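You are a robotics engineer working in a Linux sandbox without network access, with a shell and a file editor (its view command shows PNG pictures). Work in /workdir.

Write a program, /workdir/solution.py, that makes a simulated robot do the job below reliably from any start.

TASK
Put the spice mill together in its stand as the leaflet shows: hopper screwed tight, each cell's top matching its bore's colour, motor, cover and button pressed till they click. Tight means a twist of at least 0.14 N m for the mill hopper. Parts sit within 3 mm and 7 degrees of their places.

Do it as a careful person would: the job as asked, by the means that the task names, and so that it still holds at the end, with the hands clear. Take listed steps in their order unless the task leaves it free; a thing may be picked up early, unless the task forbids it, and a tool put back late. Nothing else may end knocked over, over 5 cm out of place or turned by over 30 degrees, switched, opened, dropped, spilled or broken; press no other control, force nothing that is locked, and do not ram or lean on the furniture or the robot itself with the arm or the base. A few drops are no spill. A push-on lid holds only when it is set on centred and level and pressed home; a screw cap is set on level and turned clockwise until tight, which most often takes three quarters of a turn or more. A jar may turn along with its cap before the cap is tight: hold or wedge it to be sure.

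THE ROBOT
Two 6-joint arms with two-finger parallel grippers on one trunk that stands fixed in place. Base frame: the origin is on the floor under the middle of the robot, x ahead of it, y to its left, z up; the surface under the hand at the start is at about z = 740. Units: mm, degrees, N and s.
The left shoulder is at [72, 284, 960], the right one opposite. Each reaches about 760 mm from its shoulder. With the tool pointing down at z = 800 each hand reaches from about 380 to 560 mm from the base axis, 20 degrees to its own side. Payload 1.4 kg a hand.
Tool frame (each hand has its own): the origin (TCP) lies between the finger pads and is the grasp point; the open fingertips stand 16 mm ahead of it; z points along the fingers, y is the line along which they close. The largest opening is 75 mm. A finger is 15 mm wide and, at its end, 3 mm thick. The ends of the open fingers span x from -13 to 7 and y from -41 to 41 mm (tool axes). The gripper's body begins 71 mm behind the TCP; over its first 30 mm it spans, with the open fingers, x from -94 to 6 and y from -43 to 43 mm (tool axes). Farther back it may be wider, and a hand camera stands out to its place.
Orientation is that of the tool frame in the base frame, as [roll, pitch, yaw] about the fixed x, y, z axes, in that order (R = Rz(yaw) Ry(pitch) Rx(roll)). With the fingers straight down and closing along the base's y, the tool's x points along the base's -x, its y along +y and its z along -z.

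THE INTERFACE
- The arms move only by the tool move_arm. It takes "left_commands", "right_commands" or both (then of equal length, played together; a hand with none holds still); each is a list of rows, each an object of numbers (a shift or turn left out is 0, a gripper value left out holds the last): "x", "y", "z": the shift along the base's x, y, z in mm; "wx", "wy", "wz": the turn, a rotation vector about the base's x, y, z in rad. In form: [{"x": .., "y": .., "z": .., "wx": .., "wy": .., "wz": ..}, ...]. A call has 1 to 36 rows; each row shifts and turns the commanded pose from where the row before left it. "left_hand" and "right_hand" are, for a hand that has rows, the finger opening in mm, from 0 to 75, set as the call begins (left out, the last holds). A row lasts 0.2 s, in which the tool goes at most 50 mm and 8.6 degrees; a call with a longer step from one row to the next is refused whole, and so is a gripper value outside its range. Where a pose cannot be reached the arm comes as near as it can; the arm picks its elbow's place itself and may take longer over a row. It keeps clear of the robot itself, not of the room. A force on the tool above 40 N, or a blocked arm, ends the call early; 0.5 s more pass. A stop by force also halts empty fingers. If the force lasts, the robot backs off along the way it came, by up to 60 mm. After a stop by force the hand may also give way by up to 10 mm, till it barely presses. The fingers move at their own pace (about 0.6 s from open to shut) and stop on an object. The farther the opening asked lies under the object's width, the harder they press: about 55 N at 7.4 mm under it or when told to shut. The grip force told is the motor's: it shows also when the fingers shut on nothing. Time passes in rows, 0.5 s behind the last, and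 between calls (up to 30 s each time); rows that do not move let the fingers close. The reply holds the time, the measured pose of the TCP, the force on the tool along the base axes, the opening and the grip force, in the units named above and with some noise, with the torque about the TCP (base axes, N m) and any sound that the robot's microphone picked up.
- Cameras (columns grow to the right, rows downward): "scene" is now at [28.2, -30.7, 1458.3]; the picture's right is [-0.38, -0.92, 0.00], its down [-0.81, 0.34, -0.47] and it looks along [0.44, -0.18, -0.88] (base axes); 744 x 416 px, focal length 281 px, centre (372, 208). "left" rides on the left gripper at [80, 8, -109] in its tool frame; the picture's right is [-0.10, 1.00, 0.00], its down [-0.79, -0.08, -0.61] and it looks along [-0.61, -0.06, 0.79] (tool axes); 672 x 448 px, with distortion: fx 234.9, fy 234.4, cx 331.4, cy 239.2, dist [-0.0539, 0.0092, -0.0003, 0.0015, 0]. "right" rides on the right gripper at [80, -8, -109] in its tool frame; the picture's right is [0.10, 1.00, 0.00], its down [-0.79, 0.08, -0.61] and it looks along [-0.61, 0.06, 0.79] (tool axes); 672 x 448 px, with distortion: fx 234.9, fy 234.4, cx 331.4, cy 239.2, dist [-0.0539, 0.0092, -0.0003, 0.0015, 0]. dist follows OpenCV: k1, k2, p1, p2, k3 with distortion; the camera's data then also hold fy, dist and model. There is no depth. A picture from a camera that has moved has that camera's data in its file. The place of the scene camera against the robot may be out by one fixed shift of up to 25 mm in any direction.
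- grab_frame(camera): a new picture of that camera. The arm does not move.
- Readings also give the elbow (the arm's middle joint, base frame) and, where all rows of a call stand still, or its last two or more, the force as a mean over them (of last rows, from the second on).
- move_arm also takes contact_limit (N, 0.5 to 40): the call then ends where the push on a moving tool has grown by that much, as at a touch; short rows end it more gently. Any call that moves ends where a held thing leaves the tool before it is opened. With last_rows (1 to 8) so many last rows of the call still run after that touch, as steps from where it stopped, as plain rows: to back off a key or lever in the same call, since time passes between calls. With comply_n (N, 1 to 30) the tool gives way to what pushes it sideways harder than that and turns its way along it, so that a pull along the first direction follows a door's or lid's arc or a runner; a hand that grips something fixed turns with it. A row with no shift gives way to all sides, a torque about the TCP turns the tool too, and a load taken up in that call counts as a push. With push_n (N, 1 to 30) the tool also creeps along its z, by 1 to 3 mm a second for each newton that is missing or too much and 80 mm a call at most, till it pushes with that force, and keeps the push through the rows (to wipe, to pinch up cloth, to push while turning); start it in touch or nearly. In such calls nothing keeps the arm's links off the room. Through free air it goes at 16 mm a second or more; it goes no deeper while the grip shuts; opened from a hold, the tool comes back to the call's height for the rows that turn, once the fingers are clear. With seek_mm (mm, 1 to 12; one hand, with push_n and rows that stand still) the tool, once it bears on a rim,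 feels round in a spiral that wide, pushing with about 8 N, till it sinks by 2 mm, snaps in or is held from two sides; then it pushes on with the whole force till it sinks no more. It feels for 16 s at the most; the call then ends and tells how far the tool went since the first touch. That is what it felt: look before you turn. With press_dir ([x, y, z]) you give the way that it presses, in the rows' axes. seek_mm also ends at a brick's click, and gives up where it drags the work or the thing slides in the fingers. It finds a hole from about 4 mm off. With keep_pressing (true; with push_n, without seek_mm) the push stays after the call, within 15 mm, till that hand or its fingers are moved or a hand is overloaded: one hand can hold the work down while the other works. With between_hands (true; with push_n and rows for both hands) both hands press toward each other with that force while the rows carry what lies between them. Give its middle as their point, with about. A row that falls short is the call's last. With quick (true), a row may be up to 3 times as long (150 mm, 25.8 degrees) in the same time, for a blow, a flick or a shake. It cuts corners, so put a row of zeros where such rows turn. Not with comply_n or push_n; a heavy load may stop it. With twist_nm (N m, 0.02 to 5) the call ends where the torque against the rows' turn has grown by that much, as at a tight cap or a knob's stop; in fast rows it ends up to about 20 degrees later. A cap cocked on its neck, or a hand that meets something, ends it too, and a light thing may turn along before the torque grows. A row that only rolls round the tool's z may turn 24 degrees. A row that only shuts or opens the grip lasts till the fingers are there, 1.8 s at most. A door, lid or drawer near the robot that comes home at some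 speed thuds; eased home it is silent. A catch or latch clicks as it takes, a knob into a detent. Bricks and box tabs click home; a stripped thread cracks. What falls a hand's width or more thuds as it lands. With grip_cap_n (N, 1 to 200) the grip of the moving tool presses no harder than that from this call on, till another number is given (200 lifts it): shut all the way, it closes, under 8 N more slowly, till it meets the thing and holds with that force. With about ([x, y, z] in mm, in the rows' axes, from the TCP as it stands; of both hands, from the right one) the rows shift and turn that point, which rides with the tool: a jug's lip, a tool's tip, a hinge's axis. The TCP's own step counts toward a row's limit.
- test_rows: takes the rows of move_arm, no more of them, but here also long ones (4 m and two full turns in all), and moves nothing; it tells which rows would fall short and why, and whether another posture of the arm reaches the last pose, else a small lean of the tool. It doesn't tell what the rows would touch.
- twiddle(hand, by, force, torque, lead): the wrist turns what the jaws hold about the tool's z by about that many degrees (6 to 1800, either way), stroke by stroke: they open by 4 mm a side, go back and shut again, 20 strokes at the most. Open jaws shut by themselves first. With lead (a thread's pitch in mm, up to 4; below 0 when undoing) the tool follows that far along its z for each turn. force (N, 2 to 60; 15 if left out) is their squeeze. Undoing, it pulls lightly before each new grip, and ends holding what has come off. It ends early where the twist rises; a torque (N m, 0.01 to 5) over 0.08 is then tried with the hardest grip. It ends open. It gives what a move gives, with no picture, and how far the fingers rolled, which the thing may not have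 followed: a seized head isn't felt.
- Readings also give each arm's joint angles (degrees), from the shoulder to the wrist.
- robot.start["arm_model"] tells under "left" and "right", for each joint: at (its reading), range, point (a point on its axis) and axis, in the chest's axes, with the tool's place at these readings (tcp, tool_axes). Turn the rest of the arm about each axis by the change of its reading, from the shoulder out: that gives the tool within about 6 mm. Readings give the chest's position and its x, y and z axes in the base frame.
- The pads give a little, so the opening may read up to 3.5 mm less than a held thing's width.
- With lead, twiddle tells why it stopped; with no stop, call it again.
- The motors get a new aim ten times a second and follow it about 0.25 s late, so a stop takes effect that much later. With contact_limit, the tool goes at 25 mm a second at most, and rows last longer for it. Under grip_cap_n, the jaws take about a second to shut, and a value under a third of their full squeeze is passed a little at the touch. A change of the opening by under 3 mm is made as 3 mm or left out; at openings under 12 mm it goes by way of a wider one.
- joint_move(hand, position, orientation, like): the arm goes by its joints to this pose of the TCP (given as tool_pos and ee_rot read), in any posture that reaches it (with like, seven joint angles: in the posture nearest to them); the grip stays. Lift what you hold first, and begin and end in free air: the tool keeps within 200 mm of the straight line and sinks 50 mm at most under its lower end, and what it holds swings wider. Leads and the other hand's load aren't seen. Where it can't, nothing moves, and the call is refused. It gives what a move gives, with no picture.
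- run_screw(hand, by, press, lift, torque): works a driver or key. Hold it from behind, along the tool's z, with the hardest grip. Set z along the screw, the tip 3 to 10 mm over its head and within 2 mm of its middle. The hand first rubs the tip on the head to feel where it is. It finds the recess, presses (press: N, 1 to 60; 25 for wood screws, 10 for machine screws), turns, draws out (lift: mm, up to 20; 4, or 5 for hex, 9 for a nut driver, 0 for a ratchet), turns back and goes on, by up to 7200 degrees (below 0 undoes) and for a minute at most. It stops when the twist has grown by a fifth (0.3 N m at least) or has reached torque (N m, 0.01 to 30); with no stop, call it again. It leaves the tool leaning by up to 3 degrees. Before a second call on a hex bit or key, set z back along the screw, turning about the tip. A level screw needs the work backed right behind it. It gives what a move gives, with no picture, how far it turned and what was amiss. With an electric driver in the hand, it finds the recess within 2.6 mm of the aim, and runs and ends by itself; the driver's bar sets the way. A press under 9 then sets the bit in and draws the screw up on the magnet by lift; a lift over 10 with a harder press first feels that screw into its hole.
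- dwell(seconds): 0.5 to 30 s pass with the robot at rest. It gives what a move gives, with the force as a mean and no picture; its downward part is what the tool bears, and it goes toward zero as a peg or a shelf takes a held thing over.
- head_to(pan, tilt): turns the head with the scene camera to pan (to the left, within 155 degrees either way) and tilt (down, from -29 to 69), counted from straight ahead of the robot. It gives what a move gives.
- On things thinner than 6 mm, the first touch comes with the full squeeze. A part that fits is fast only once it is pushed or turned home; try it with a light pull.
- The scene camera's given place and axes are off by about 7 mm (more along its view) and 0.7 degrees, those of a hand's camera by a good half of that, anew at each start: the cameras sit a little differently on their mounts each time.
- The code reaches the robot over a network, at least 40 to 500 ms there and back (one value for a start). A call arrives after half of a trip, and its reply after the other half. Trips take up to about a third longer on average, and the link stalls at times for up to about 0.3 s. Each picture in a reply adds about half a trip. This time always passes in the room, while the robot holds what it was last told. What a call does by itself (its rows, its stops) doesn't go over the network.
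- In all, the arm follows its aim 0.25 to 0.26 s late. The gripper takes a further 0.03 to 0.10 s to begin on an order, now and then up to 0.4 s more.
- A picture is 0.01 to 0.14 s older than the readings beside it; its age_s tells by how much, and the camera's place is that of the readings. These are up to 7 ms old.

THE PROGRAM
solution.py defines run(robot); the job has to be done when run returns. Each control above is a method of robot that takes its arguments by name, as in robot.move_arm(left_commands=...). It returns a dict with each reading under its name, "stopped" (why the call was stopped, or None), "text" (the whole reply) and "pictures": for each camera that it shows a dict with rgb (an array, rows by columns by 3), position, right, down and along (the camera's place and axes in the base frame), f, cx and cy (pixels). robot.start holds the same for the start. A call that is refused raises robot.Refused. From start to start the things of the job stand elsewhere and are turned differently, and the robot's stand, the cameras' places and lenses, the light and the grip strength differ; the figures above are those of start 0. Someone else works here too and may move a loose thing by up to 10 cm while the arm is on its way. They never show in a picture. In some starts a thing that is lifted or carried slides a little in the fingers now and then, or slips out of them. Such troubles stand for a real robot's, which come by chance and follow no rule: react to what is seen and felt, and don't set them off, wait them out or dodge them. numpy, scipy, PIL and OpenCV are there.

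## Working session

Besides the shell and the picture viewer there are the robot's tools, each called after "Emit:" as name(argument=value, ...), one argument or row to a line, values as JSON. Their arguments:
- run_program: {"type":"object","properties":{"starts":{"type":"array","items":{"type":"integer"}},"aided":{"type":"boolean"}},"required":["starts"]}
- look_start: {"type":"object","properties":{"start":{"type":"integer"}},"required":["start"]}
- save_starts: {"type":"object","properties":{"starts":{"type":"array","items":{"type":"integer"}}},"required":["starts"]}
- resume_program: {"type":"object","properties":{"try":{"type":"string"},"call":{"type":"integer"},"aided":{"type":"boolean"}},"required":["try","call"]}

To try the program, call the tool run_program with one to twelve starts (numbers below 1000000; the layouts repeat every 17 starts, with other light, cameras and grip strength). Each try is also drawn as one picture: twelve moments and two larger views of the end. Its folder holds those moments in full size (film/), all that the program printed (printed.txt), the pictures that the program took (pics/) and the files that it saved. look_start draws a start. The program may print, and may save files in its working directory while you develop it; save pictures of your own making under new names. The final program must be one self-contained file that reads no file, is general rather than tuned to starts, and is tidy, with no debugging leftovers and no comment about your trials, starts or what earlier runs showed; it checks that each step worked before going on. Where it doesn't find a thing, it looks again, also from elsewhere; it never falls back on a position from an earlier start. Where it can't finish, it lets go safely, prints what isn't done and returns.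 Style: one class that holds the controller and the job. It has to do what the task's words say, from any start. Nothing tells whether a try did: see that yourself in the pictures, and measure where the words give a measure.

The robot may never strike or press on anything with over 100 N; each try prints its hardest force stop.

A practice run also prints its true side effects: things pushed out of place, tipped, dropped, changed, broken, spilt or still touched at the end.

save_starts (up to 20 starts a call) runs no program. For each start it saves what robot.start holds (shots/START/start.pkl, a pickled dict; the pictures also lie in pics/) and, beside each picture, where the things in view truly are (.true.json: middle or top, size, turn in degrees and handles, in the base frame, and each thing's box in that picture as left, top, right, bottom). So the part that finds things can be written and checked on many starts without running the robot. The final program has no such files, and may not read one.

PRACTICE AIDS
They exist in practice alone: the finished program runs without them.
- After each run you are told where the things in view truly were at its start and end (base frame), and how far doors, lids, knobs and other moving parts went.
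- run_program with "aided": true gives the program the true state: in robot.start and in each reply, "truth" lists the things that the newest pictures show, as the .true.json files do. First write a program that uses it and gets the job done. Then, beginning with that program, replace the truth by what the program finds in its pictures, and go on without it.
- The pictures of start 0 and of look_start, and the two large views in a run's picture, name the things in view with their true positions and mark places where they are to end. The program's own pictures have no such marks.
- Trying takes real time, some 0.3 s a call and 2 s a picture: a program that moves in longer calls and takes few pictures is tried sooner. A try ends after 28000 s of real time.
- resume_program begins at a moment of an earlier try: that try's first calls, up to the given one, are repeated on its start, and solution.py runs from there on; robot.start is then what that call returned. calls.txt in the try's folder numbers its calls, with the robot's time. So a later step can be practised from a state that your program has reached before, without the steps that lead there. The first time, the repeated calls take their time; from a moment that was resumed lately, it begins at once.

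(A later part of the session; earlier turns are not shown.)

Emit:
run_program(
  starts=[204,205,206,207,208,209,210,211,212],
)

```text
start 204: the program ran to its end; ended at 1107 s after 550 calls; force stops 0; side effects: none; picture: runs/054_start204/film.png
truly, at the start (base frame, mm): mill stand middle [375.0, -142.0, 751.0], turned 112.0 degrees; mill foot middle [668.0, -267.0, 762.0], turned 116.0 degrees; grinding cone middle [421.0, -452.0, 773.0], turned 97.0 degrees; battery cell middle [259.0, -291.0, 755.0], turned -104.0 degrees; battery cell middle [251.0, -324.0, 755.0], turned -104.0 degrees; battery cell middle [243.0, -357.0, 755.0], turned -104.0 degrees; battery cell middle [235.0, -390.0, 755.0], turned -104.0 degrees; mill hopper middle [397.0, -377.0, 760.0], turned 115.0 degrees; motor unit middle [538.0, -232.0, 769.0], turned -101.0 degrees; mill cover middle [326.0, -532.0, 765.0], turned -109.0 degrees; mill button middle [409.0, -586.0, 747.0], turned -30.0 degrees; cell rest middle [247.0, -341.0, 747.0], turned -104.0 degrees; processor lid middle [237.0, -682.0, 765.0], turned 135.0 degrees; spice mill leaflet middle [649.0, -538.0, 873.0], turned -134.0 degrees; drive spindle middle [12.0, -624.0, 777.0], turned -135.0 degrees
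truly, at the end (base frame, mm): mill stand middle [340.0, -68.0, 751.0], turned -169.0 degrees; mill foot middle [340.0, -69.0, 770.0], turned 111.0 degrees; grinding cone middle [339.0, -69.0, 793.0], turned 143.0 degrees; mill hopper middle [340.0, -69.0, 804.0], turned -89.0 degrees; motor unit middle [340.0, -69.0, 846.0], turned -85.0 degrees; mill cover middle [340.0, -69.0, 869.0], turned 172.0 degrees; mill button middle [340.0, -69.0, 909.0], turned 60.0 degrees; whipping paddle middle [103.0, -576.0, 769.0], turned -120.0 degrees; drive spindle middle [12.0, -624.0, 777.0], turned -135.0 degrees; processor base middle [38.0, -775.0, 807.0], turned -135.0 degrees; processor lid middle [237.0, -682.0, 765.0], turned 135.0 degrees; paddle knob middle [-35.0, -672.0, 748.0], turned 135.0 degrees; cell rest middle [243.0, -344.0, 747.0], turned -104.0 degrees; food pusher middle [-84.0, -721.0, 767.0], turned -135.0 degrees
Trouble: the stand is not where it seemed to be.
The mill is put together.

start 205: the program ran to its end; ended at 1243 s after 644 calls; force stops 0; side effects: none; picture: runs/054_start205/film.png
truly, at the start (base frame, mm): mill stand middle [522.0, 139.0, 751.0], turned -87.0 degrees; mill foot middle [633.0, 14.0, 762.0], turned -2.0 degrees; grinding cone middle [502.0, 270.0, 773.0], turned 55.0 degrees; battery cell middle [473.0, -12.0, 755.0], turned -96.0 degrees; battery cell middle [470.0, -45.0, 755.0], turned -96.0 degrees; battery cell middle [467.0, -79.0, 755.0], turned -96.0 degrees; battery cell middle [463.0, -113.0, 755.0], turned -96.0 degrees; mill hopper middle [370.0, -64.0, 760.0], turned 130.0 degrees; motor unit middle [559.0, -66.0, 769.0], turned 151.0 degrees; mill cover middle [630.0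, 190.0, 765.0], turned -82.0 degrees; mill button middle [400.0, 147.0, 747.0], turned 8.0 degrees; drive spindle middle [450.0, -433.0, 777.0], turned -90.0 degrees; paddle knob middle [450.0, -500.0, 748.0], turned 180.0 degrees; food pusher middle [450.0, -569.0, 767.0], turned -90.0 degrees; whipping paddle middle [480.0, -335.0, 769.0], turned -75.0 degrees; processor base middle [575.0, -521.0, 807.0], turned -90.0 degrees
truly, at the end (base frame, mm): mill stand middle [324.0, 61.0, 751.0], turned -129.0 degrees; mill foot middle [325.0, 61.0, 770.0], turned -72.0 degrees; mill hopper middle [325.0, 61.0, 804.0], turned -119.0 degrees; motor unit middle [325.0, 61.0, 846.0], turned -166.0 degrees; mill cover middle [325.0, 61.0, 869.0], turned 107.0 degrees; mill button middle [325.0, 61.0, 909.0], turned -24.0 degrees; food pusher middle [450.0, -569.0, 767.0], turned -90.0 degrees; drive spindle middle [450.0, -433.0, 777.0], turned -90.0 degrees; paddle knob middle [450.0, -500.0, 748.0], turned 180.0 degrees
Trouble: the cover does not go into its seat.
The mill is put together.

start 206: the program ran to its end; ended at 1635 s after 683 calls; force stops 0; side effects: none; picture: runs/054_start206/film.png
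truly, at the start (base frame, mm): mill stand middle [632.0, 31.0, 751.0], turned -50.0 degrees; mill foot middle [489.0, 76.0, 762.0], turned 12.0 degrees; grinding cone middle [398.0, 95.0, 773.0], turned -33.0 degrees; battery cell middle [454.0, -63.0, 755.0], turned -86.0 degrees; battery cell middle [456.0, -97.0, 755.0], turned -86.0 degrees; battery cell middle [459.0, -131.0, 755.0], turned -86.0 degrees; battery cell middle [461.0, -165.0, 755.0], turned -86.0 degrees; mill hopper middle [481.0, 167.0, 760.0], turned 43.0 degrees; motor unit middle [596.0, -182.0, 769.0], turned -134.0 degrees; mill cover middle [599.0, 160.0, 765.0], turned 168.0 degrees; mill button middle [283.0, 137.0, 747.0], turned -101.0 degrees; cell rest middle [457.0, -114.0, 747.0], turned -86.0 degrees; whipping paddle middle [480.0, -335.0, 769.0], turned -75.0 degrees; drive spindle middle [450.0, -433.0, 777.0], turned -90.0 degrees
truly, at the end (base frame, mm): mill stand middle [305.0, -24.0, 751.0], turned -93.0 degrees; mill foot middle [305.0, -24.0, 770.0], turned -45.0 degrees; grinding cone middle [304.0, -24.0, 793.0], turned -60.0 degrees; mill hopper middle [305.0, -24.0, 804.0], turned 166.0 degrees; motor unit middle [305.0, -24.0, 846.0], turned -96.0 degrees; mill cover middle [305.0, -24.0, 869.0], turned 129.0 degrees; mill button middle [305.0, -24.0, 909.0], turned -140.0 degrees; food pusher middle [450.0, -569.0, 767.0], turned -90.0 degrees; drive spindle middle [450.0, -433.0, 777.0], turned -90.0 degrees; paddle knob middle [450.0, -500.0, 748.0], turned 180.0 degrees
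Trouble: the cell slipped out of the fingers.
Trouble: the cell slipped out of the fingers.
Trouble: the cell slipped out of the fingers.
Trouble: the fingers did not close on the cell.
Trouble: the fingers did not close on the cell.
Trouble: the fingers did not close on the cell.
The mill is put together.

start 207: the program ran to its end; ended at 1227 s after 534 calls; force stops 0; side effects: none; picture: runs/054_start207/film.png
truly, at the start (base frame, mm): mill stand middle [615.0, 106.0, 751.0], turned -17.0 degrees; mill foot middle [597.0, -120.0, 762.0], turned -29.0 degrees; grinding cone middle [331.0, 270.0, 773.0], turned 163.0 degrees; battery cell middle [492.0, 16.0, 755.0], turned -95.0 degrees; battery cell middle [489.0, -18.0, 755.0], turned -95.0 degrees; battery cell middle [486.0, -52.0, 755.0], turned -95.0 degrees; battery cell middle [483.0, -86.0, 755.0], turned -95.0 degrees; mill hopper middle [541.0, 228.0, 760.0], turned 3.0 degrees; motor unit middle [355.0, 185.0, 769.0], turned 57.0 degrees; mill cover middle [354.0, -65.0, 765.0], turned 165.0 degrees; mill button middle [497.0, 110.0, 747.0], turned 0.0 degrees; drive spindle middle [450.0, -383.0, 777.0], turned -90.0 degrees; food pusher middle [450.0, -519.0, 767.0], turned -90.0 degrees; paddle knob middle [450.0, -450.0, 748.0], turned 180.0 degrees; whipping paddle middle [480.0, -285.0, 769.0], turned -75.0 degrees; processor base middle [575.0, -471.0, 807.0], turned -90.0 degrees
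truly, at the end (base frame, mm): mill stand middle [317.0, 71.0, 751.0], turned -31.0 degrees; mill foot middle [317.0, 70.0, 770.0], turned -2.0 degrees; mill hopper middle [317.0, 70.0, 804.0], turned 118.0 degrees; motor unit middle [317.0, 70.0, 846.0], turned 16.0 degrees; mill cover middle [317.0, 70.0, 869.0], turned -117.0 degrees; mill button middle [317.0, 70.0, 909.0], turned -30.0 degrees; food pusher middle [450.0, -519.0, 767.0], turned -90.0 degrees; paddle knob middle [450.0, -450.0, 748.0], turned 180.0 degrees; drive spindle middle [450.0, -383.0, 777.0], turned -90.0 degrees
Trouble: no free way for the left arm.
The mill is put together.

start 208: the program ran to its end; ended at 1066 s after 558 calls; force stops 0; side effects: none; picture: runs/054_start208/film.png
truly, at the start (base frame, mm): mill stand middle [588.0, 339.0, 751.0], turned 92.0 degrees; mill foot middle [640.0, 151.0, 762.0], turned -152.0 degrees; grinding cone middle [428.0, 331.0, 773.0], turned -102.0 degrees; battery cell middle [393.0, 142.0, 755.0], turned -66.0 degrees; battery cell middle [407.0, 111.0, 755.0], turned -66.0 degrees; battery cell middle [422.0, 80.0, 755.0], turned -66.0 degrees; battery cell middle [436.0, 49.0, 755.0], turned -66.0 degrees; mill hopper middle [582.0, 64.0, 760.0], turned 133.0 degrees; motor unit middle [540.0, 186.0, 769.0], turned 100.0 degrees; mill cover middle [571.0, -50.0, 765.0], turned -151.0 degrees; mill button middle [488.0, 301.0, 747.0], turned 110.0 degrees; drive spindle middle [450.0, -383.0, 777.0], turned -90.0 degrees; paddle knob middle [450.0, -450.0, 748.0], turned 180.0 degrees; whipping paddle middle [480.0, -285.0, 769.0], turned -75.0 degrees; food pusher middle [450.0, -519.0, 767.0], turned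 -90.0 degrees; processor base middle [575.0, -471.0, 807.0], turned -90.0 degrees
truly, at the end (base frame, mm): mill stand middle [338.0, -70.0, 751.0], turned 66.0 degrees; mill foot middle [338.0, -70.0, 770.0], turned 160.0 degrees; grinding cone middle [337.0, -70.0, 793.0], turned -175.0 degrees; mill hopper middle [338.0, -70.0, 804.0], turned -97.0 degrees; motor unit middle [338.0, -70.0, 846.0], turned 104.0 degrees; mill cover middle [338.0, -70.0, 869.0], turned -120.0 degrees; mill button middle [338.0, -70.0, 909.0], turned 39.0 degrees; food pusher middle [450.0, -519.0, 767.0], turned -90.0 degrees; paddle knob middle [450.0, -450.0, 748.0], turned 180.0 degrees; drive spindle middle [450.0, -383.0, 777.0], turned -90.0 degrees
Trouble: the foot is not where it seemed to be.
The mill is put together.

start 209: the program ran to its end; ended at 1119 s after 586 calls; force stops 0; side effects: none; picture: runs/054_start209/film.png
truly, at the start (base frame, mm): mill stand middle [533.0, 283.0, 751.0], turned 14.0 degrees; mill foot middle [638.0, 102.0, 762.0], turned 137.0 degrees; grinding cone middle [597.0, -10.0, 773.0], turned -45.0 degrees; battery cell middle [451.0, 83.0, 755.0], turned -105.0 degrees; battery cell middle [443.0, 50.0, 755.0], turned -105.0 degrees; battery cell middle [434.0, 17.0, 755.0], turned -105.0 degrees; battery cell middle [425.0, -16.0, 755.0], turned -105.0 degrees; mill hopper middle [308.0, 130.0, 760.0], turned -58.0 degrees; motor unit middle [547.0, 66.0, 769.0], turned 69.0 degrees; mill cover middle [586.0, -189.0, 765.0], turned 92.0 degrees; mill button middle [490.0, 162.0, 747.0], turned -164.0 degrees; drive spindle middle [500.0, -433.0, 777.0], turned -90.0 degrees; cell rest middle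 [438.0, 34.0, 747.0], turned -105.0 degrees; paddle knob middle [500.0, -500.0, 748.0], turned 180.0 degrees; whipping paddle middle [530.0, -335.0, 769.0], turned -75.0 degrees; processor base middle [625.0, -521.0, 807.0], turned -90.0 degrees
truly, at the end (base frame, mm): mill stand middle [319.0, -88.0, 751.0], turned -54.0 degrees; mill foot middle [319.0, -88.0, 770.0], turned 59.0 degrees; grinding cone middle [319.0, -88.0, 793.0], turned -73.0 degrees; mill hopper middle [319.0, -88.0, 804.0], turned 51.0 degrees; motor unit middle [319.0, -88.0, 846.0], turned 45.0 degrees; mill cover middle [319.0, -88.0, 869.0], turned -120.0 degrees; mill button middle [319.0, -88.0, 909.0], turned -173.0 degrees
Trouble: the motor is not quite where it seemed to be.
Trouble: the cell slipped out of the fingers.
The mill is put together.

start 210: the program ran to its end; ended at 1085 s after 569 calls; force stops 0; side effects: none; picture: runs/054_start210/film.png
truly, at the start (base frame, mm): mill stand middle [332.0, 222.0, 751.0], turned -40.0 degrees; mill foot middle [642.0, 315.0, 762.0], turned 17.0 degrees; grinding cone middle [630.0, 104.0, 773.0], turned -98.0 degrees; battery cell middle [410.0, 84.0, 755.0], turned -117.0 degrees; battery cell middle [394.0, 54.0, 755.0], turned -117.0 degrees; battery cell middle [379.0, 24.0, 755.0], turned -117.0 degrees; battery cell middle [364.0, -7.0, 755.0], turned -117.0 degrees; mill hopper middle [610.0, 167.0, 760.0], turned 13.0 degrees; motor unit middle [540.0, -78.0, 769.0], turned 133.0 degrees; mill cover middle [561.0, 11.0, 765.0], turned 58.0 degrees; mill button middle [509.0, -184.0, 747.0], turned 9.0 degrees; cell rest middle [387.0, 39.0, 747.0], turned -117.0 degrees; whipping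 paddle middle [480.0, -285.0, 769.0], turned -75.0 degrees; drive spindle middle [450.0, -383.0, 777.0], turned -90.0 degrees; processor lid middle [650.0, -265.0, 765.0], turned 180.0 degrees; paddle knob middle [450.0, -450.0, 748.0], turned 180.0 degrees
truly, at the end (base frame, mm): mill stand middle [342.0, -104.0, 751.0], turned -53.0 degrees; mill foot middle [343.0, -104.0, 770.0], turned -57.0 degrees; grinding cone middle [343.0, -104.0, 793.0], turned -160.0 degrees; mill hopper middle [343.0, -104.0, 804.0], turned 129.0 degrees; motor unit middle [343.0, -104.0, 846.0], turned 145.0 degrees; mill cover middle [343.0, -104.0, 869.0], turned -179.0 degrees; mill button middle [343.0, -104.0, 909.0], turned 57.0 degrees; food pusher middle [450.0, -519.0, 767.0], turned -90.0 degrees; paddle knob middle [450.0, -450.0, 748.0], turned 180.0 degrees; drive spindle middle [450.0, -383.0, 777.0], turned -90.0 degrees
The mill is put together.

start 211: the program ran to its end; ended at 1036 s after 538 calls; force stops 0; side effects: none; picture: runs/054_start211/film.png
truly, at the start (base frame, mm): mill stand middle [309.0, -106.0, 751.0], turned 19.0 degrees; mill foot middle [408.0, 201.0, 762.0], turned 124.0 degrees; grinding cone middle [614.0, 122.0, 773.0], turned 110.0 degrees; battery cell middle [446.0, -29.0, 755.0], turned -70.0 degrees; battery cell middle [457.0, -61.0, 755.0], turned -70.0 degrees; battery cell middle [469.0, -92.0, 755.0], turned -70.0 degrees; battery cell middle [481.0, -124.0, 755.0], turned -70.0 degrees; mill hopper middle [579.0, -54.0, 760.0], turned -105.0 degrees; motor unit middle [588.0, 32.0, 769.0], turned 97.0 degrees; mill cover middle [646.0, -241.0, 765.0], turned -22.0 degrees; mill button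 middle [552.0, -165.0, 747.0], turned -61.0 degrees; cell rest middle [463.0, -76.0, 747.0], turned -70.0 degrees; whipping paddle middle [480.0, -385.0, 769.0], turned -75.0 degrees; drive spindle middle [450.0, -483.0, 777.0], turned -90.0 degrees; processor lid middle [650.0, -365.0, 765.0], turned 180.0 degrees; paddle knob middle [450.0, -550.0, 748.0], turned 180.0 degrees
truly, at the end (base frame, mm): mill stand middle [322.0, 62.0, 751.0], turned 24.0 degrees; mill foot middle [321.0, 62.0, 770.0], turned 108.0 degrees; grinding cone middle [322.0, 61.0, 793.0], turned 63.0 degrees; mill hopper middle [321.0, 62.0, 804.0], turned 49.0 degrees; motor unit middle [321.0, 62.0, 846.0], turned 86.0 degrees; mill cover middle [321.0, 62.0, 869.0], turned -148.0 degrees; mill button middle [321.0, 62.0, 909.0], turned -30.0 degrees; drive spindle middle [450.0, -483.0, 777.0], turned -90.0 degrees; food pusher middle [450.0, -619.0, 767.0], turned -90.0 degrees; paddle knob middle [450.0, -550.0, 748.0], turned 180.0 degrees
Trouble: no free way for the left arm.
The mill is put together.

start 212: the program ran to its end; ended at 1064 s after 576 calls; force stops 0; side effects: none; picture: runs/054_start212/film.png
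truly, at the start (base frame, mm): mill stand middle [363.0, 201.0, 751.0], turned 122.0 degrees; mill foot middle [519.0, 206.0, 762.0], turned 144.0 degrees; grinding cone middle [617.0, 202.0, 773.0], turned -53.0 degrees; battery cell middle [468.0, -7.0, 755.0], turned -93.0 degrees; battery cell middle [466.0, -41.0, 755.0], turned -93.0 degrees; battery cell middle [464.0, -75.0, 755.0], turned -93.0 degrees; battery cell middle [462.0, -109.0, 755.0], turned -93.0 degrees; mill hopper middle [567.0, 293.0, 760.0], turned 115.0 degrees; motor unit middle [556.0, 24.0, 769.0], turned -50.0 degrees; mill cover middle [572.0, -81.0, 765.0], turned 105.0 degrees; mill button middle [305.0, 6.0, 747.0], turned -170.0 degrees; drive spindle middle [450.0, -433.0, 777.0], turned -90.0 degrees; paddle knob middle [450.0, -500.0, 748.0], turned 180.0 degrees; food pusher middle [450.0, -569.0, 767.0], turned -90.0 degrees; whipping paddle middle [480.0, -335.0, 769.0], turned -75.0 degrees; cell rest middle [465.0, -58.0, 747.0], turned -93.0 degrees
truly, at the end (base frame, mm): mill stand middle [358.0, 114.0, 751.0], turned 115.0 degrees; mill foot middle [357.0, 114.0, 770.0], turned 93.0 degrees; grinding cone middle [357.0, 114.0, 793.0], turned -136.0 degrees; mill hopper middle [357.0, 114.0, 804.0], turned -175.0 degrees; motor unit middle [357.0, 114.0, 846.0], turned -38.0 degrees; mill cover middle [357.0, 114.0, 869.0], turned -132.0 degrees; mill button middle [357.0, 114.0, 909.0], turned -142.0 degrees; food pusher middle [450.0, -569.0, 767.0], turned -90.0 degrees; drive spindle middle [450.0, -433.0, 777.0], turned -90.0 degrees; paddle knob middle [450.0, -500.0, 748.0], turned 180.0 degrees
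Trouble: the cell slipped out of the fingers.
The mill is put together.
```

Emit:
run_program(
  starts=[213,214,215,216,217,218,219,220],
)

```text
start 213: the program ran to its end; ended at 1081 s after 578 calls; force stops 0; side effects: none; picture: runs/055_start213/film.png
truly, at the start (base frame, mm): mill stand middle [581.0, 42.0, 751.0], turned -18.0 degrees; mill foot middle [361.0, 164.0, 762.0], turned -70.0 degrees; grinding cone middle [445.0, 279.0, 773.0], turned 75.0 degrees; battery cell middle [456.0, 59.0, 755.0], turned -120.0 degrees; battery cell middle [439.0, 29.0, 755.0], turned -120.0 degrees; battery cell middle [422.0, 0.0, 755.0], turned -120.0 degrees; battery cell middle [405.0, -29.0, 755.0], turned -120.0 degrees; mill hopper middle [676.0, 174.0, 760.0], turned -8.0 degrees; motor unit middle [516.0, -237.0, 769.0], turned -82.0 degrees; mill cover middle [499.0, 197.0, 765.0], turned -161.0 degrees; mill button middle [546.0, -97.0, 747.0], turned -96.0 degrees; cell rest middle [431.0, 15.0, 747.0], turned -120.0 degrees; whipping paddle middle [480.0, -335.0, 769.0], turned -75.0 degrees
truly, at the end (base frame, mm): mill stand middle [321.0, -86.0, 751.0], turned -41.0 degrees; mill foot middle [322.0, -86.0, 770.0], turned -137.0 degrees; grinding cone middle [322.0, -86.0, 793.0], turned -36.0 degrees; mill hopper middle [322.0, -86.0, 804.0], turned 105.0 degrees; motor unit middle [322.0, -86.0, 846.0], turned -26.0 degrees; mill cover middle [322.0, -86.0, 869.0], turned 124.0 degrees; mill button middle [322.0, -86.0, 909.0], turned -116.0 degrees; food pusher middle [450.0, -569.0, 767.0], turned -90.0 degrees; drive spindle middle [450.0, -433.0, 777.0], turned -90.0 degrees; paddle knob middle [450.0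, -500.0, 748.0], turned 180.0 degrees
The mill is put together.

start 214: the program ran to its end; ended at 1250 s after 555 calls; force stops 0; side effects: none; picture: runs/055_start214/film.png
truly, at the start (base frame, mm): mill stand middle [470.0, 41.0, 751.0], turned 109.0 degrees; mill foot middle [566.0, 154.0, 762.0], turned -81.0 degrees; grinding cone middle [678.0, 6.0, 773.0], turned -16.0 degrees; battery cell middle [446.0, -65.0, 755.0], turned -85.0 degrees; battery cell middle [449.0, -98.0, 755.0], turned -85.0 degrees; battery cell middle [452.0, -132.0, 755.0], turned -85.0 degrees; battery cell middle [454.0, -166.0, 755.0], turned -85.0 degrees; mill hopper middle [569.0, -117.0, 760.0], turned 89.0 degrees; motor unit middle [608.0, 11.0, 769.0], turned 109.0 degrees; mill cover middle [595.0, -222.0, 765.0], turned -119.0 degrees; mill button middle [344.0, -121.0, 747.0], turned 76.0 degrees; drive spindle middle [450.0, -483.0, 777.0], turned -90.0 degrees; food pusher middle [450.0, -619.0, 767.0], turned -90.0 degrees; paddle knob middle [450.0, -550.0, 748.0], turned 180.0 degrees; whipping paddle middle [480.0, -385.0, 769.0], turned -75.0 degrees; processor base middle [575.0, -571.0, 807.0], turned -90.0 degrees
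truly, at the end (base frame, mm): mill stand middle [319.0, 51.0, 751.0], turned 76.0 degrees; mill foot middle [319.0, 51.0, 770.0], turned -126.0 degrees; mill hopper middle [319.0, 51.0, 804.0], turned -46.0 degrees; motor unit middle [319.0, 51.0, 846.0], turned 95.0 degrees; mill cover middle [319.0, 51.0, 869.0], turned -124.0 degrees; mill button middle [319.0, 51.0, 909.0], turned 112.0 degrees; drive spindle middle [450.0, -483.0, 777.0], turned -90.0 degrees; food pusher middle [450.0, -619.0, 767.0], turned -90.0 degrees; paddle knob middle [450.0, -550.0, 748.0], turned 180.0 degrees
The mill is put together.

start 215: the program ran to its end; ended at 1029 s after 549 calls; force stops 0; side effects: none; picture: runs/055_start215/film.png
truly, at the start (base frame, mm): mill stand middle [647.0, -17.0, 751.0], turned 89.0 degrees; mill foot middle [389.0, 160.0, 762.0], turned -147.0 degrees; grinding cone middle [532.0, 219.0, 773.0], turned -12.0 degrees; battery cell middle [463.0, -89.0, 755.0], turned -108.0 degrees; battery cell middle [453.0, -121.0, 755.0], turned -108.0 degrees; battery cell middle [442.0, -153.0, 755.0], turned -108.0 degrees; battery cell middle [432.0, -186.0, 755.0], turned -108.0 degrees; mill hopper middle [669.0, 163.0, 760.0], turned 83.0 degrees; motor unit middle [577.0, -135.0, 769.0], turned -150.0 degrees; mill cover middle [589.0, -238.0, 765.0], turned -77.0 degrees; mill button middle [445.0, 81.0, 747.0], turned 55.0 degrees; drive spindle middle [450.0, -483.0, 777.0], turned -90.0 degrees; paddle knob middle [450.0, -550.0, 748.0], turned 180.0 degrees; food pusher middle [450.0, -619.0, 767.0], turned -90.0 degrees; whipping paddle middle [480.0, -385.0, 769.0], turned -75.0 degrees; processor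 base middle [575.0, -571.0, 807.0], turned -90.0 degrees
truly, at the end (base frame, mm): mill stand middle [319.0, 33.0, 751.0], turned 148.0 degrees; mill foot middle [318.0, 33.0, 770.0], turned 173.0 degrees; grinding cone middle [318.0, 33.0, 793.0], turned -88.0 degrees; mill hopper middle [318.0, 33.0, 804.0], turned -155.0 degrees; motor unit middle [318.0, 33.0, 846.0], turned -133.0 degrees; mill cover middle [318.0, 33.0, 869.0], turned -118.0 degrees; mill button middle [318.0, 33.0, 909.0], turned 76.0 degrees; drive spindle middle [450.0, -483.0, 777.0], turned -90.0 degrees; food pusher middle [450.0, -619.0, 767.0], turned -90.0 degrees; paddle knob middle [450.0, -550.0, 748.0], turned 180.0 degrees
The mill is put together.

start 216: the program ran to its end; ended at 1081 s after 531 calls; force stops 0; side effects: none; picture: runs/055_start216/film.png
truly, at the start (base frame, mm): mill stand middle [641.0, 20.0, 751.0], turned 3.0 degrees; mill foot middle [529.0, -4.0, 762.0], turned 18.0 degrees; grinding cone middle [481.0, 154.0, 773.0], turned 94.0 degrees; battery cell middle [470.0, -108.0, 755.0], turned -77.0 degrees; battery cell middle [477.0, -141.0, 755.0], turned -77.0 degrees; battery cell middle [485.0, -175.0, 755.0], turned -77.0 degrees; battery cell middle [492.0, -208.0, 755.0], turned -77.0 degrees; mill hopper middle [556.0, 212.0, 760.0], turned -50.0 degrees; motor unit middle [629.0, -143.0, 769.0], turned -161.0 degrees; mill cover middle [372.0, -58.0, 765.0], turned 10.0 degrees; mill button middle [392.0, 150.0, 747.0], turned -117.0 degrees; cell rest middle [481.0, -158.0, 747.0], turned -77.0 degrees; whipping paddle middle [480.0, -385.0, 769.0], turned -75.0 degrees; drive spindle middle [450.0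, -483.0, 777.0], turned -90.0 degrees
truly, at the end (base frame, mm): mill stand middle [316.0, 49.0, 751.0], turned -38.0 degrees; mill foot middle [316.0, 49.0, 770.0], turned 10.0 degrees; grinding cone middle [316.0, 49.0, 793.0], turned 67.0 degrees; mill hopper middle [316.0, 49.0, 804.0], turned 101.0 degrees; motor unit middle [316.0, 49.0, 846.0], turned -125.0 degrees; mill cover middle [316.0, 49.0, 869.0], turned 109.0 degrees; mill button middle [316.0, 49.0, 909.0], turned -126.0 degrees; drive spindle middle [450.0, -483.0, 777.0], turned -90.0 degrees; food pusher middle [450.0, -619.0, 767.0], turned -90.0 degrees; paddle knob middle [450.0, -550.0, 748.0], turned 180.0 degrees
Trouble: the foot is not quite where it seemed to be.
The mill is put together.

start 217: the program ran to its end; ended at 1276 s after 570 calls; force stops 0; side effects: none; picture: runs/055_start217/film.png
truly, at the start (base frame, mm): mill stand middle [568.0, 47.0, 751.0], turned -78.0 degrees; mill foot middle [582.0, 258.0, 762.0], turned 116.0 degrees; grinding cone middle [473.0, 157.0, 773.0], turned -72.0 degrees; battery cell middle [462.0, -70.0, 755.0], turned -95.0 degrees; battery cell middle [460.0, -104.0, 755.0], turned -95.0 degrees; battery cell middle [457.0, -138.0, 755.0], turned -95.0 degrees; battery cell middle [454.0, -172.0, 755.0], turned -95.0 degrees; mill hopper middle [379.0, 196.0, 760.0], turned 131.0 degrees; motor unit middle [691.0, 32.0, 769.0], turned 151.0 degrees; mill cover middle [611.0, -127.0, 765.0], turned 15.0 degrees; mill button middle [343.0, 47.0, 747.0], turned -1.0 degrees; cell rest middle [458.0, -121.0, 747.0], turned -95.0 degrees; whipping paddle middle [480.0, -385.0, 769.0], turned -75.0 degrees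; drive spindle middle [450.0, -483.0, 777.0], turned -90.0 degrees; processor lid middle [650.0, -365.0, 765.0], turned 180.0 degrees; paddle knob middle [450.0, -550.0, 748.0], turned 180.0 degrees
truly, at the end (base frame, mm): mill stand middle [301.0, -47.0, 751.0], turned -124.0 degrees; mill foot middle [300.0, -47.0, 770.0], turned 76.0 degrees; grinding cone middle [301.0, -47.0, 793.0], turned -138.0 degrees; mill hopper middle [300.0, -47.0, 804.0], turned -84.0 degrees; motor unit middle [300.0, -47.0, 846.0], turned 64.0 degrees; mill cover middle [300.0, -47.0, 869.0], turned 170.0 degrees; mill button middle [300.0, -47.0, 909.0], turned 8.0 degrees; drive spindle middle [450.0, -483.0, 777.0], turned -90.0 degrees; food pusher middle [450.0, -619.0, 767.0], turned -90.0 degrees; paddle knob middle [450.0, -550.0, 748.0], turned 180.0 degrees
Trouble: the motor slipped out of the fingers.
Trouble: the cover slipped out of the fingers.
The mill is put together.

start 218: the program ran to its end; ended at 1050 s after 536 calls; force stops 0; side effects: none; picture: runs/055_start218/film.png
truly, at the start (base frame, mm): mill stand middle [657.0, 84.0, 751.0], turned 7.0 degrees; mill foot middle [644.0, -101.0, 762.0], turned 145.0 degrees; grinding cone middle [356.0, -83.0, 773.0], turned -160.0 degrees; battery cell middle [500.0, -39.0, 755.0], turned -121.0 degrees; battery cell middle [482.0, -68.0, 755.0], turned -121.0 degrees; battery cell middle [465.0, -97.0, 755.0], turned -121.0 degrees; battery cell middle [447.0, -126.0, 755.0], turned -121.0 degrees; mill hopper middle [512.0, 82.0, 760.0], turned 122.0 degrees; motor unit middle [549.0, 194.0, 769.0], turned 1.0 degrees; mill cover middle [619.0, -238.0, 765.0], turned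 -145.0 degrees; mill button middle [356.0, 77.0, 747.0], turned -35.0 degrees; drive spindle middle [450.0, -483.0, 777.0], turned -90.0 degrees; paddle knob middle [450.0, -550.0, 748.0], turned 180.0 degrees; whipping paddle middle [480.0, -385.0, 769.0], turned -75.0 degrees; food pusher middle [450.0, -619.0, 767.0], turned -90.0 degrees; processor base middle [575.0, -571.0, 807.0], turned -90.0 degrees
truly, at the end (base frame, mm): mill stand middle [301.0, 5.0, 751.0], turned -52.0 degrees; mill foot middle [301.0, 5.0, 770.0], turned 150.0 degrees; mill hopper middle [301.0, 5.0, 804.0], turned -151.0 degrees; motor unit middle [301.0, 5.0, 846.0], turned -7.0 degrees; mill cover middle [301.0, 5.0, 869.0], turned -98.0 degrees; mill button middle [301.0, 5.0, 909.0], turned -54.0 degrees; drive spindle middle [450.0, -483.0, 777.0], turned -90.0 degrees; food pusher middle [450.0, -619.0, 767.0], turned -90.0 degrees; paddle knob middle [450.0, -550.0, 748.0], turned 180.0 degrees
The mill is put together.

start 219: the program ran to its end; ended at 1195 s after 577 calls; force stops 0; side effects: none; picture: runs/055_start219/film.png
truly, at the start (base frame, mm): mill stand middle [599.0, 17.0, 751.0], turned 24.0 degrees; mill foot middle [358.0, 119.0, 762.0], turned -8.0 degrees; grinding cone middle [404.0, -98.0, 773.0], turned 178.0 degrees; battery cell middle [481.0, 38.0, 755.0], turned -91.0 degrees; battery cell middle [480.0, 4.0, 755.0], turned -91.0 degrees; battery cell middle [480.0, -30.0, 755.0], turned -91.0 degrees; battery cell middle [479.0, -64.0, 755.0], turned -91.0 degrees; mill hopper middle [613.0, 186.0, 760.0], turned 139.0 degrees; motor unit middle [484.0, -195.0, 769.0], turned 114.0 degrees; mill cover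 middle [633.0, -220.0, 765.0], turned -24.0 degrees; mill button middle [427.0, -277.0, 747.0], turned -108.0 degrees; cell rest middle [480.0, -13.0, 747.0], turned -91.0 degrees; whipping paddle middle [480.0, -385.0, 769.0], turned -75.0 degrees; drive spindle middle [450.0, -483.0, 777.0], turned -90.0 degrees; processor lid middle [650.0, -365.0, 765.0], turned 180.0 degrees; paddle knob middle [450.0, -550.0, 748.0], turned 180.0 degrees
truly, at the end (base frame, mm): mill stand middle [320.0, -34.0, 751.0], turned 27.0 degrees; mill foot middle [321.0, -33.0, 770.0], turned -29.0 degrees; grinding cone middle [320.0, -33.0, 793.0], turned 128.0 degrees; mill hopper middle [321.0, -33.0, 804.0], turned -112.0 degrees; motor unit middle [321.0, -33.0, 846.0], turned 153.0 degrees; mill cover middle [321.0, -33.0, 869.0], turned -102.0 degrees; mill button middle [321.0, -33.0, 909.0], turned -99.0 degrees; drive spindle middle [450.0, -483.0, 777.0], turned -90.0 degrees; food pusher middle [450.0, -619.0, 767.0], turned -90.0 degrees; paddle knob middle [450.0, -550.0, 748.0], turned 180.0 degrees
Trouble: the stand is not quite where it seemed to be.
The mill is put together.

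start 220: the program ran to its end; ended at 1036 s after 545 calls; force stops 0; side effects: none; picture: runs/055_start220/film.png
truly, at the start (base frame, mm): mill stand middle [390.0, 84.0, 751.0], turned -112.0 degrees; mill foot middle [593.0, -15.0, 762.0], turned 179.0 degrees; grinding cone middle [564.0, 186.0, 773.0], turned -58.0 degrees; battery cell middle [361.0, -46.0, 755.0], turned -61.0 degrees; battery cell middle [377.0, -76.0, 755.0], turned -61.0 degrees; battery cell middle [394.0, -105.0, 755.0], turned -61.0 degrees; battery cell middle [411.0, -135.0, 755.0], turned -61.0 degrees; mill hopper middle [551.0, 78.0, 760.0], turned -129.0 degrees; motor unit middle [663.0, -134.0, 769.0], turned -47.0 degrees; mill cover middle [658.0, 152.0, 765.0], turned -11.0 degrees; mill button middle [667.0, 0.0, 747.0], turned -96.0 degrees; cell rest middle [386.0, -91.0, 747.0], turned -61.0 degrees; whipping paddle middle [480.0, -385.0, 769.0], turned -75.0 degrees; drive spindle middle [450.0, -483.0, 777.0], turned -90.0 degrees
truly, at the end (base frame, mm): mill stand middle [338.0, 89.0, 751.0], turned -125.0 degrees; mill foot middle [337.0, 89.0, 770.0], turned 153.0 degrees; grinding cone middle [338.0, 89.0, 793.0], turned -59.0 degrees; mill hopper middle [337.0, 89.0, 804.0], turned 4.0 degrees; motor unit middle [337.0, 89.0, 846.0], turned -13.0 degrees; mill cover middle [337.0, 89.0, 869.0], turned 69.0 degrees; mill button middle [337.0, 89.0, 909.0], turned -114.0 degrees; drive spindle middle [450.0, -483.0, 777.0], turned -90.0 degrees; food pusher middle [450.0, -619.0, 767.0], turned -90.0 degrees; paddle knob middle [450.0, -550.0, 748.0], turned 180.0 degrees
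The mill is put together.
```

```bash
cd /workdir; cat cells.py; python cells.py 054 '{"204":[340,-69],"205":[325,61],"206":[305,-24],"207":[317,70],"208":[338,-70],"209":[319,-88],"210":[343,-104],"211":[321,62],"212":[357,114]}'
```

```text
"""cells.py run: for each try, the hand picture that shows most of the four cells' tops before the cover goes on."""
import sys,glob,json,re,numpy as np,cv2
run=sys.argv[1]; XY=json.loads(sys.argv[2]); tiles=[]
for d in sorted(glob.glob(f'runs/{run}_*')):
    n=d.split('start')[1]
    if n not in XY: continue
    P=np.array([*XY[n],893.]); fs=sorted(glob.glob(d+'/pics/*.png'),key=lambda f:int(re.findall(r'(\d+)_\w+\.png',f)[0])); rows=[]
    for f in fs:
        c=json.load(open(f[:-3]+'json')); R=np.array([c['right'],c['down'],c['along']]); q=R@(P-c['position']); u=q[:2]/q[2]*c['f']+[c['cx'],c['cy']]
        rows.append((f,u,q[2],np.linalg.norm(q)))
    def crop(f,u,z,r):
        k=300/(80*(281 if 'scene' in f else 235)/z); M=np.array([[k,0,150-k*u[0]],[0,k,150-k*u[1]]]); return cv2.warpAffine(cv2.imread(f),M,(300,300),flags=cv2.INTER_CUBIC)
    def red(a):
        a=a[40:260,40:260].astype(float); return ((a[...,2]>1.8*a[...,1])&(a[...,2]>60)).mean()
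    sc=[i for i,r in enumerate(rows) if 'scene' in r[0]]; i=[i for i in sc if red(crop(*rows[i]))>0.015][-1]
    j=[j for j in range(i) if 'scene' not in rows[j][0] and rows[j][3]<260 and rows[j][2]>50][-1]
    t=np.vstack([crop(*rows[i]),crop(*rows[j])]); cv2.putText(t,n,(5,25),0,.8,(0,255,255),2); tiles.append(t)
tiles+=[0*tiles[0]]*(-len(tiles)%6)
cv2.imwrite('tmp/cells.png',np.vstack([np.hstack(tiles[i:i+6]) for i in range(0,len(tiles),6)]))
```

View /workdir/tmp/cells.png

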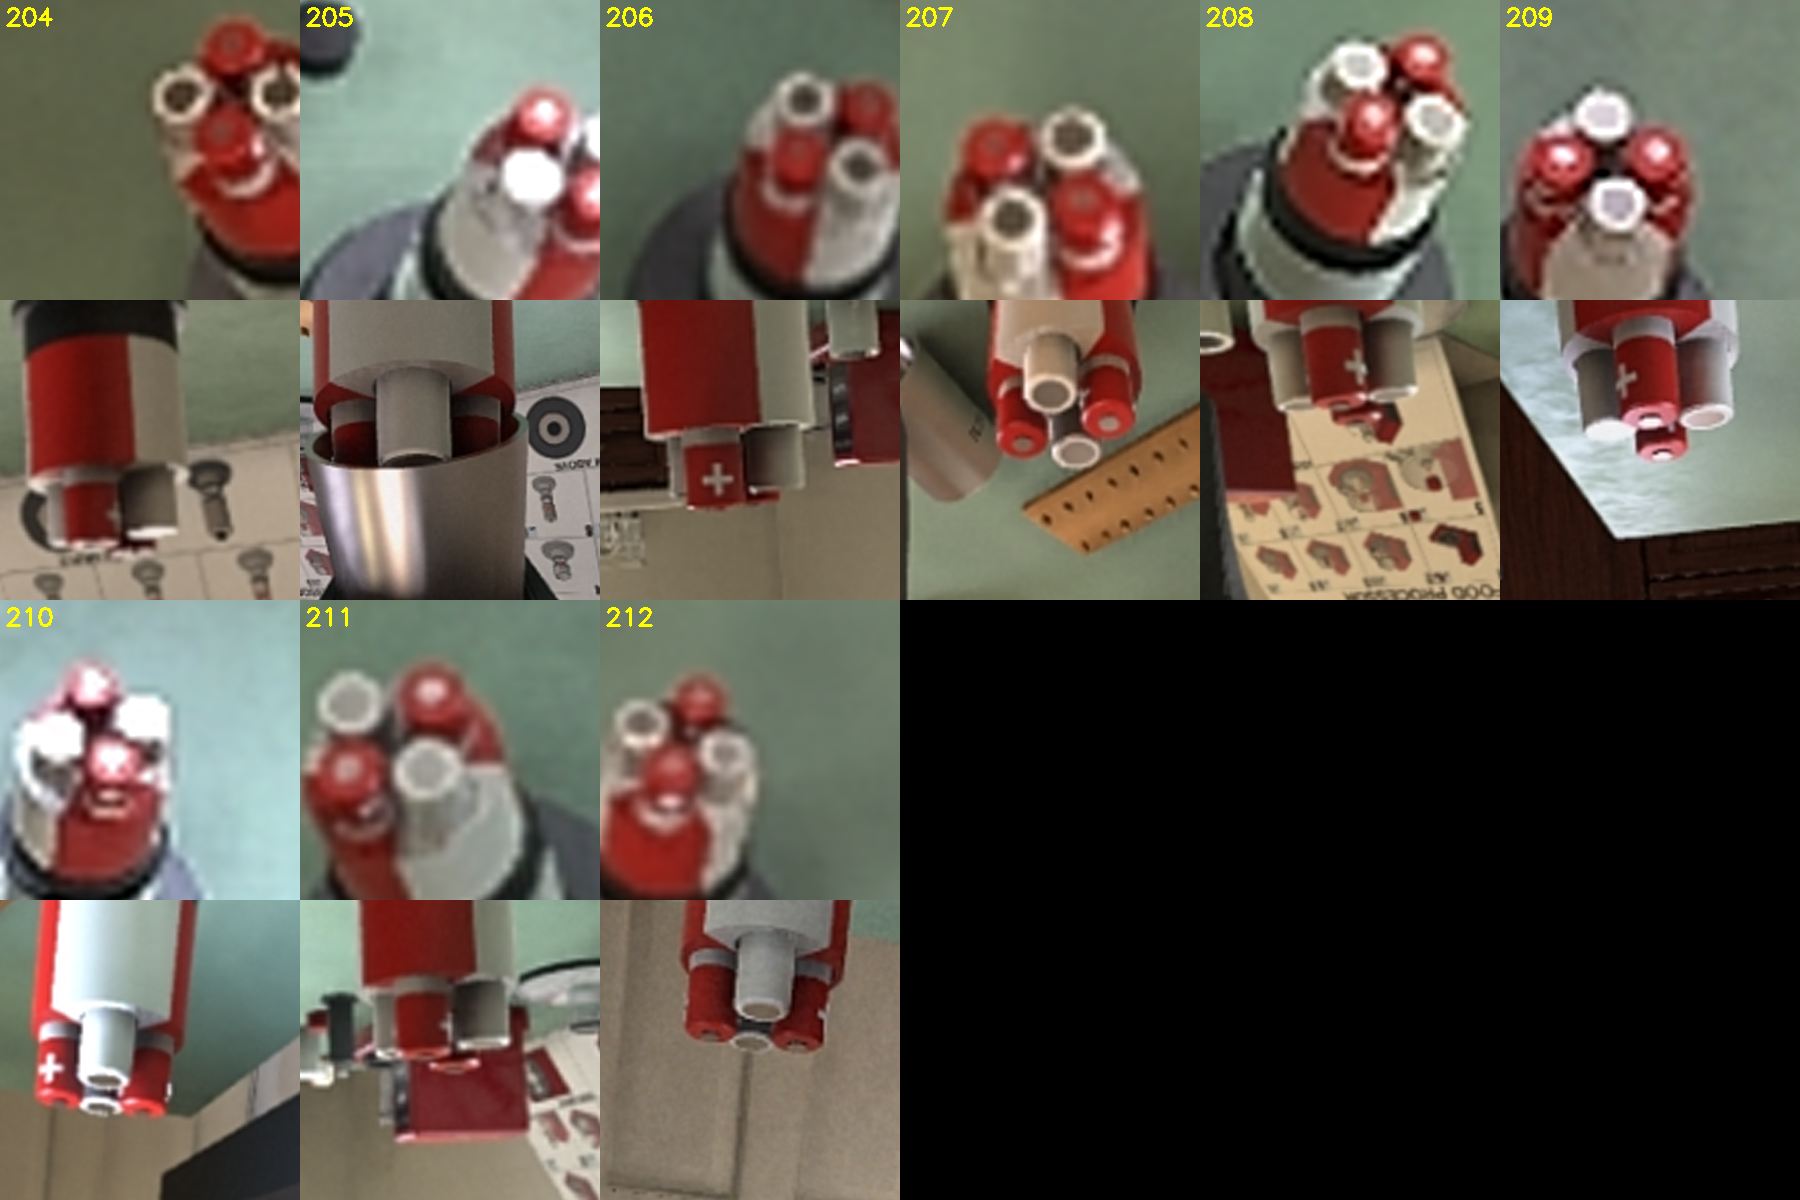

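```bash
cd /workdir; cp tmp/cells.png tmp/cells_054.png; python cells.py 055 '{"213":[322,-86],"214":[319,51],"215":[318,33],"216":[316,49],"217":[300,-47],"218":[301,5],"219":[321,-33],"220":[337,89]}'; cp tmp/cells.png tmp/cells_055.png
```

```text
(no output)
```

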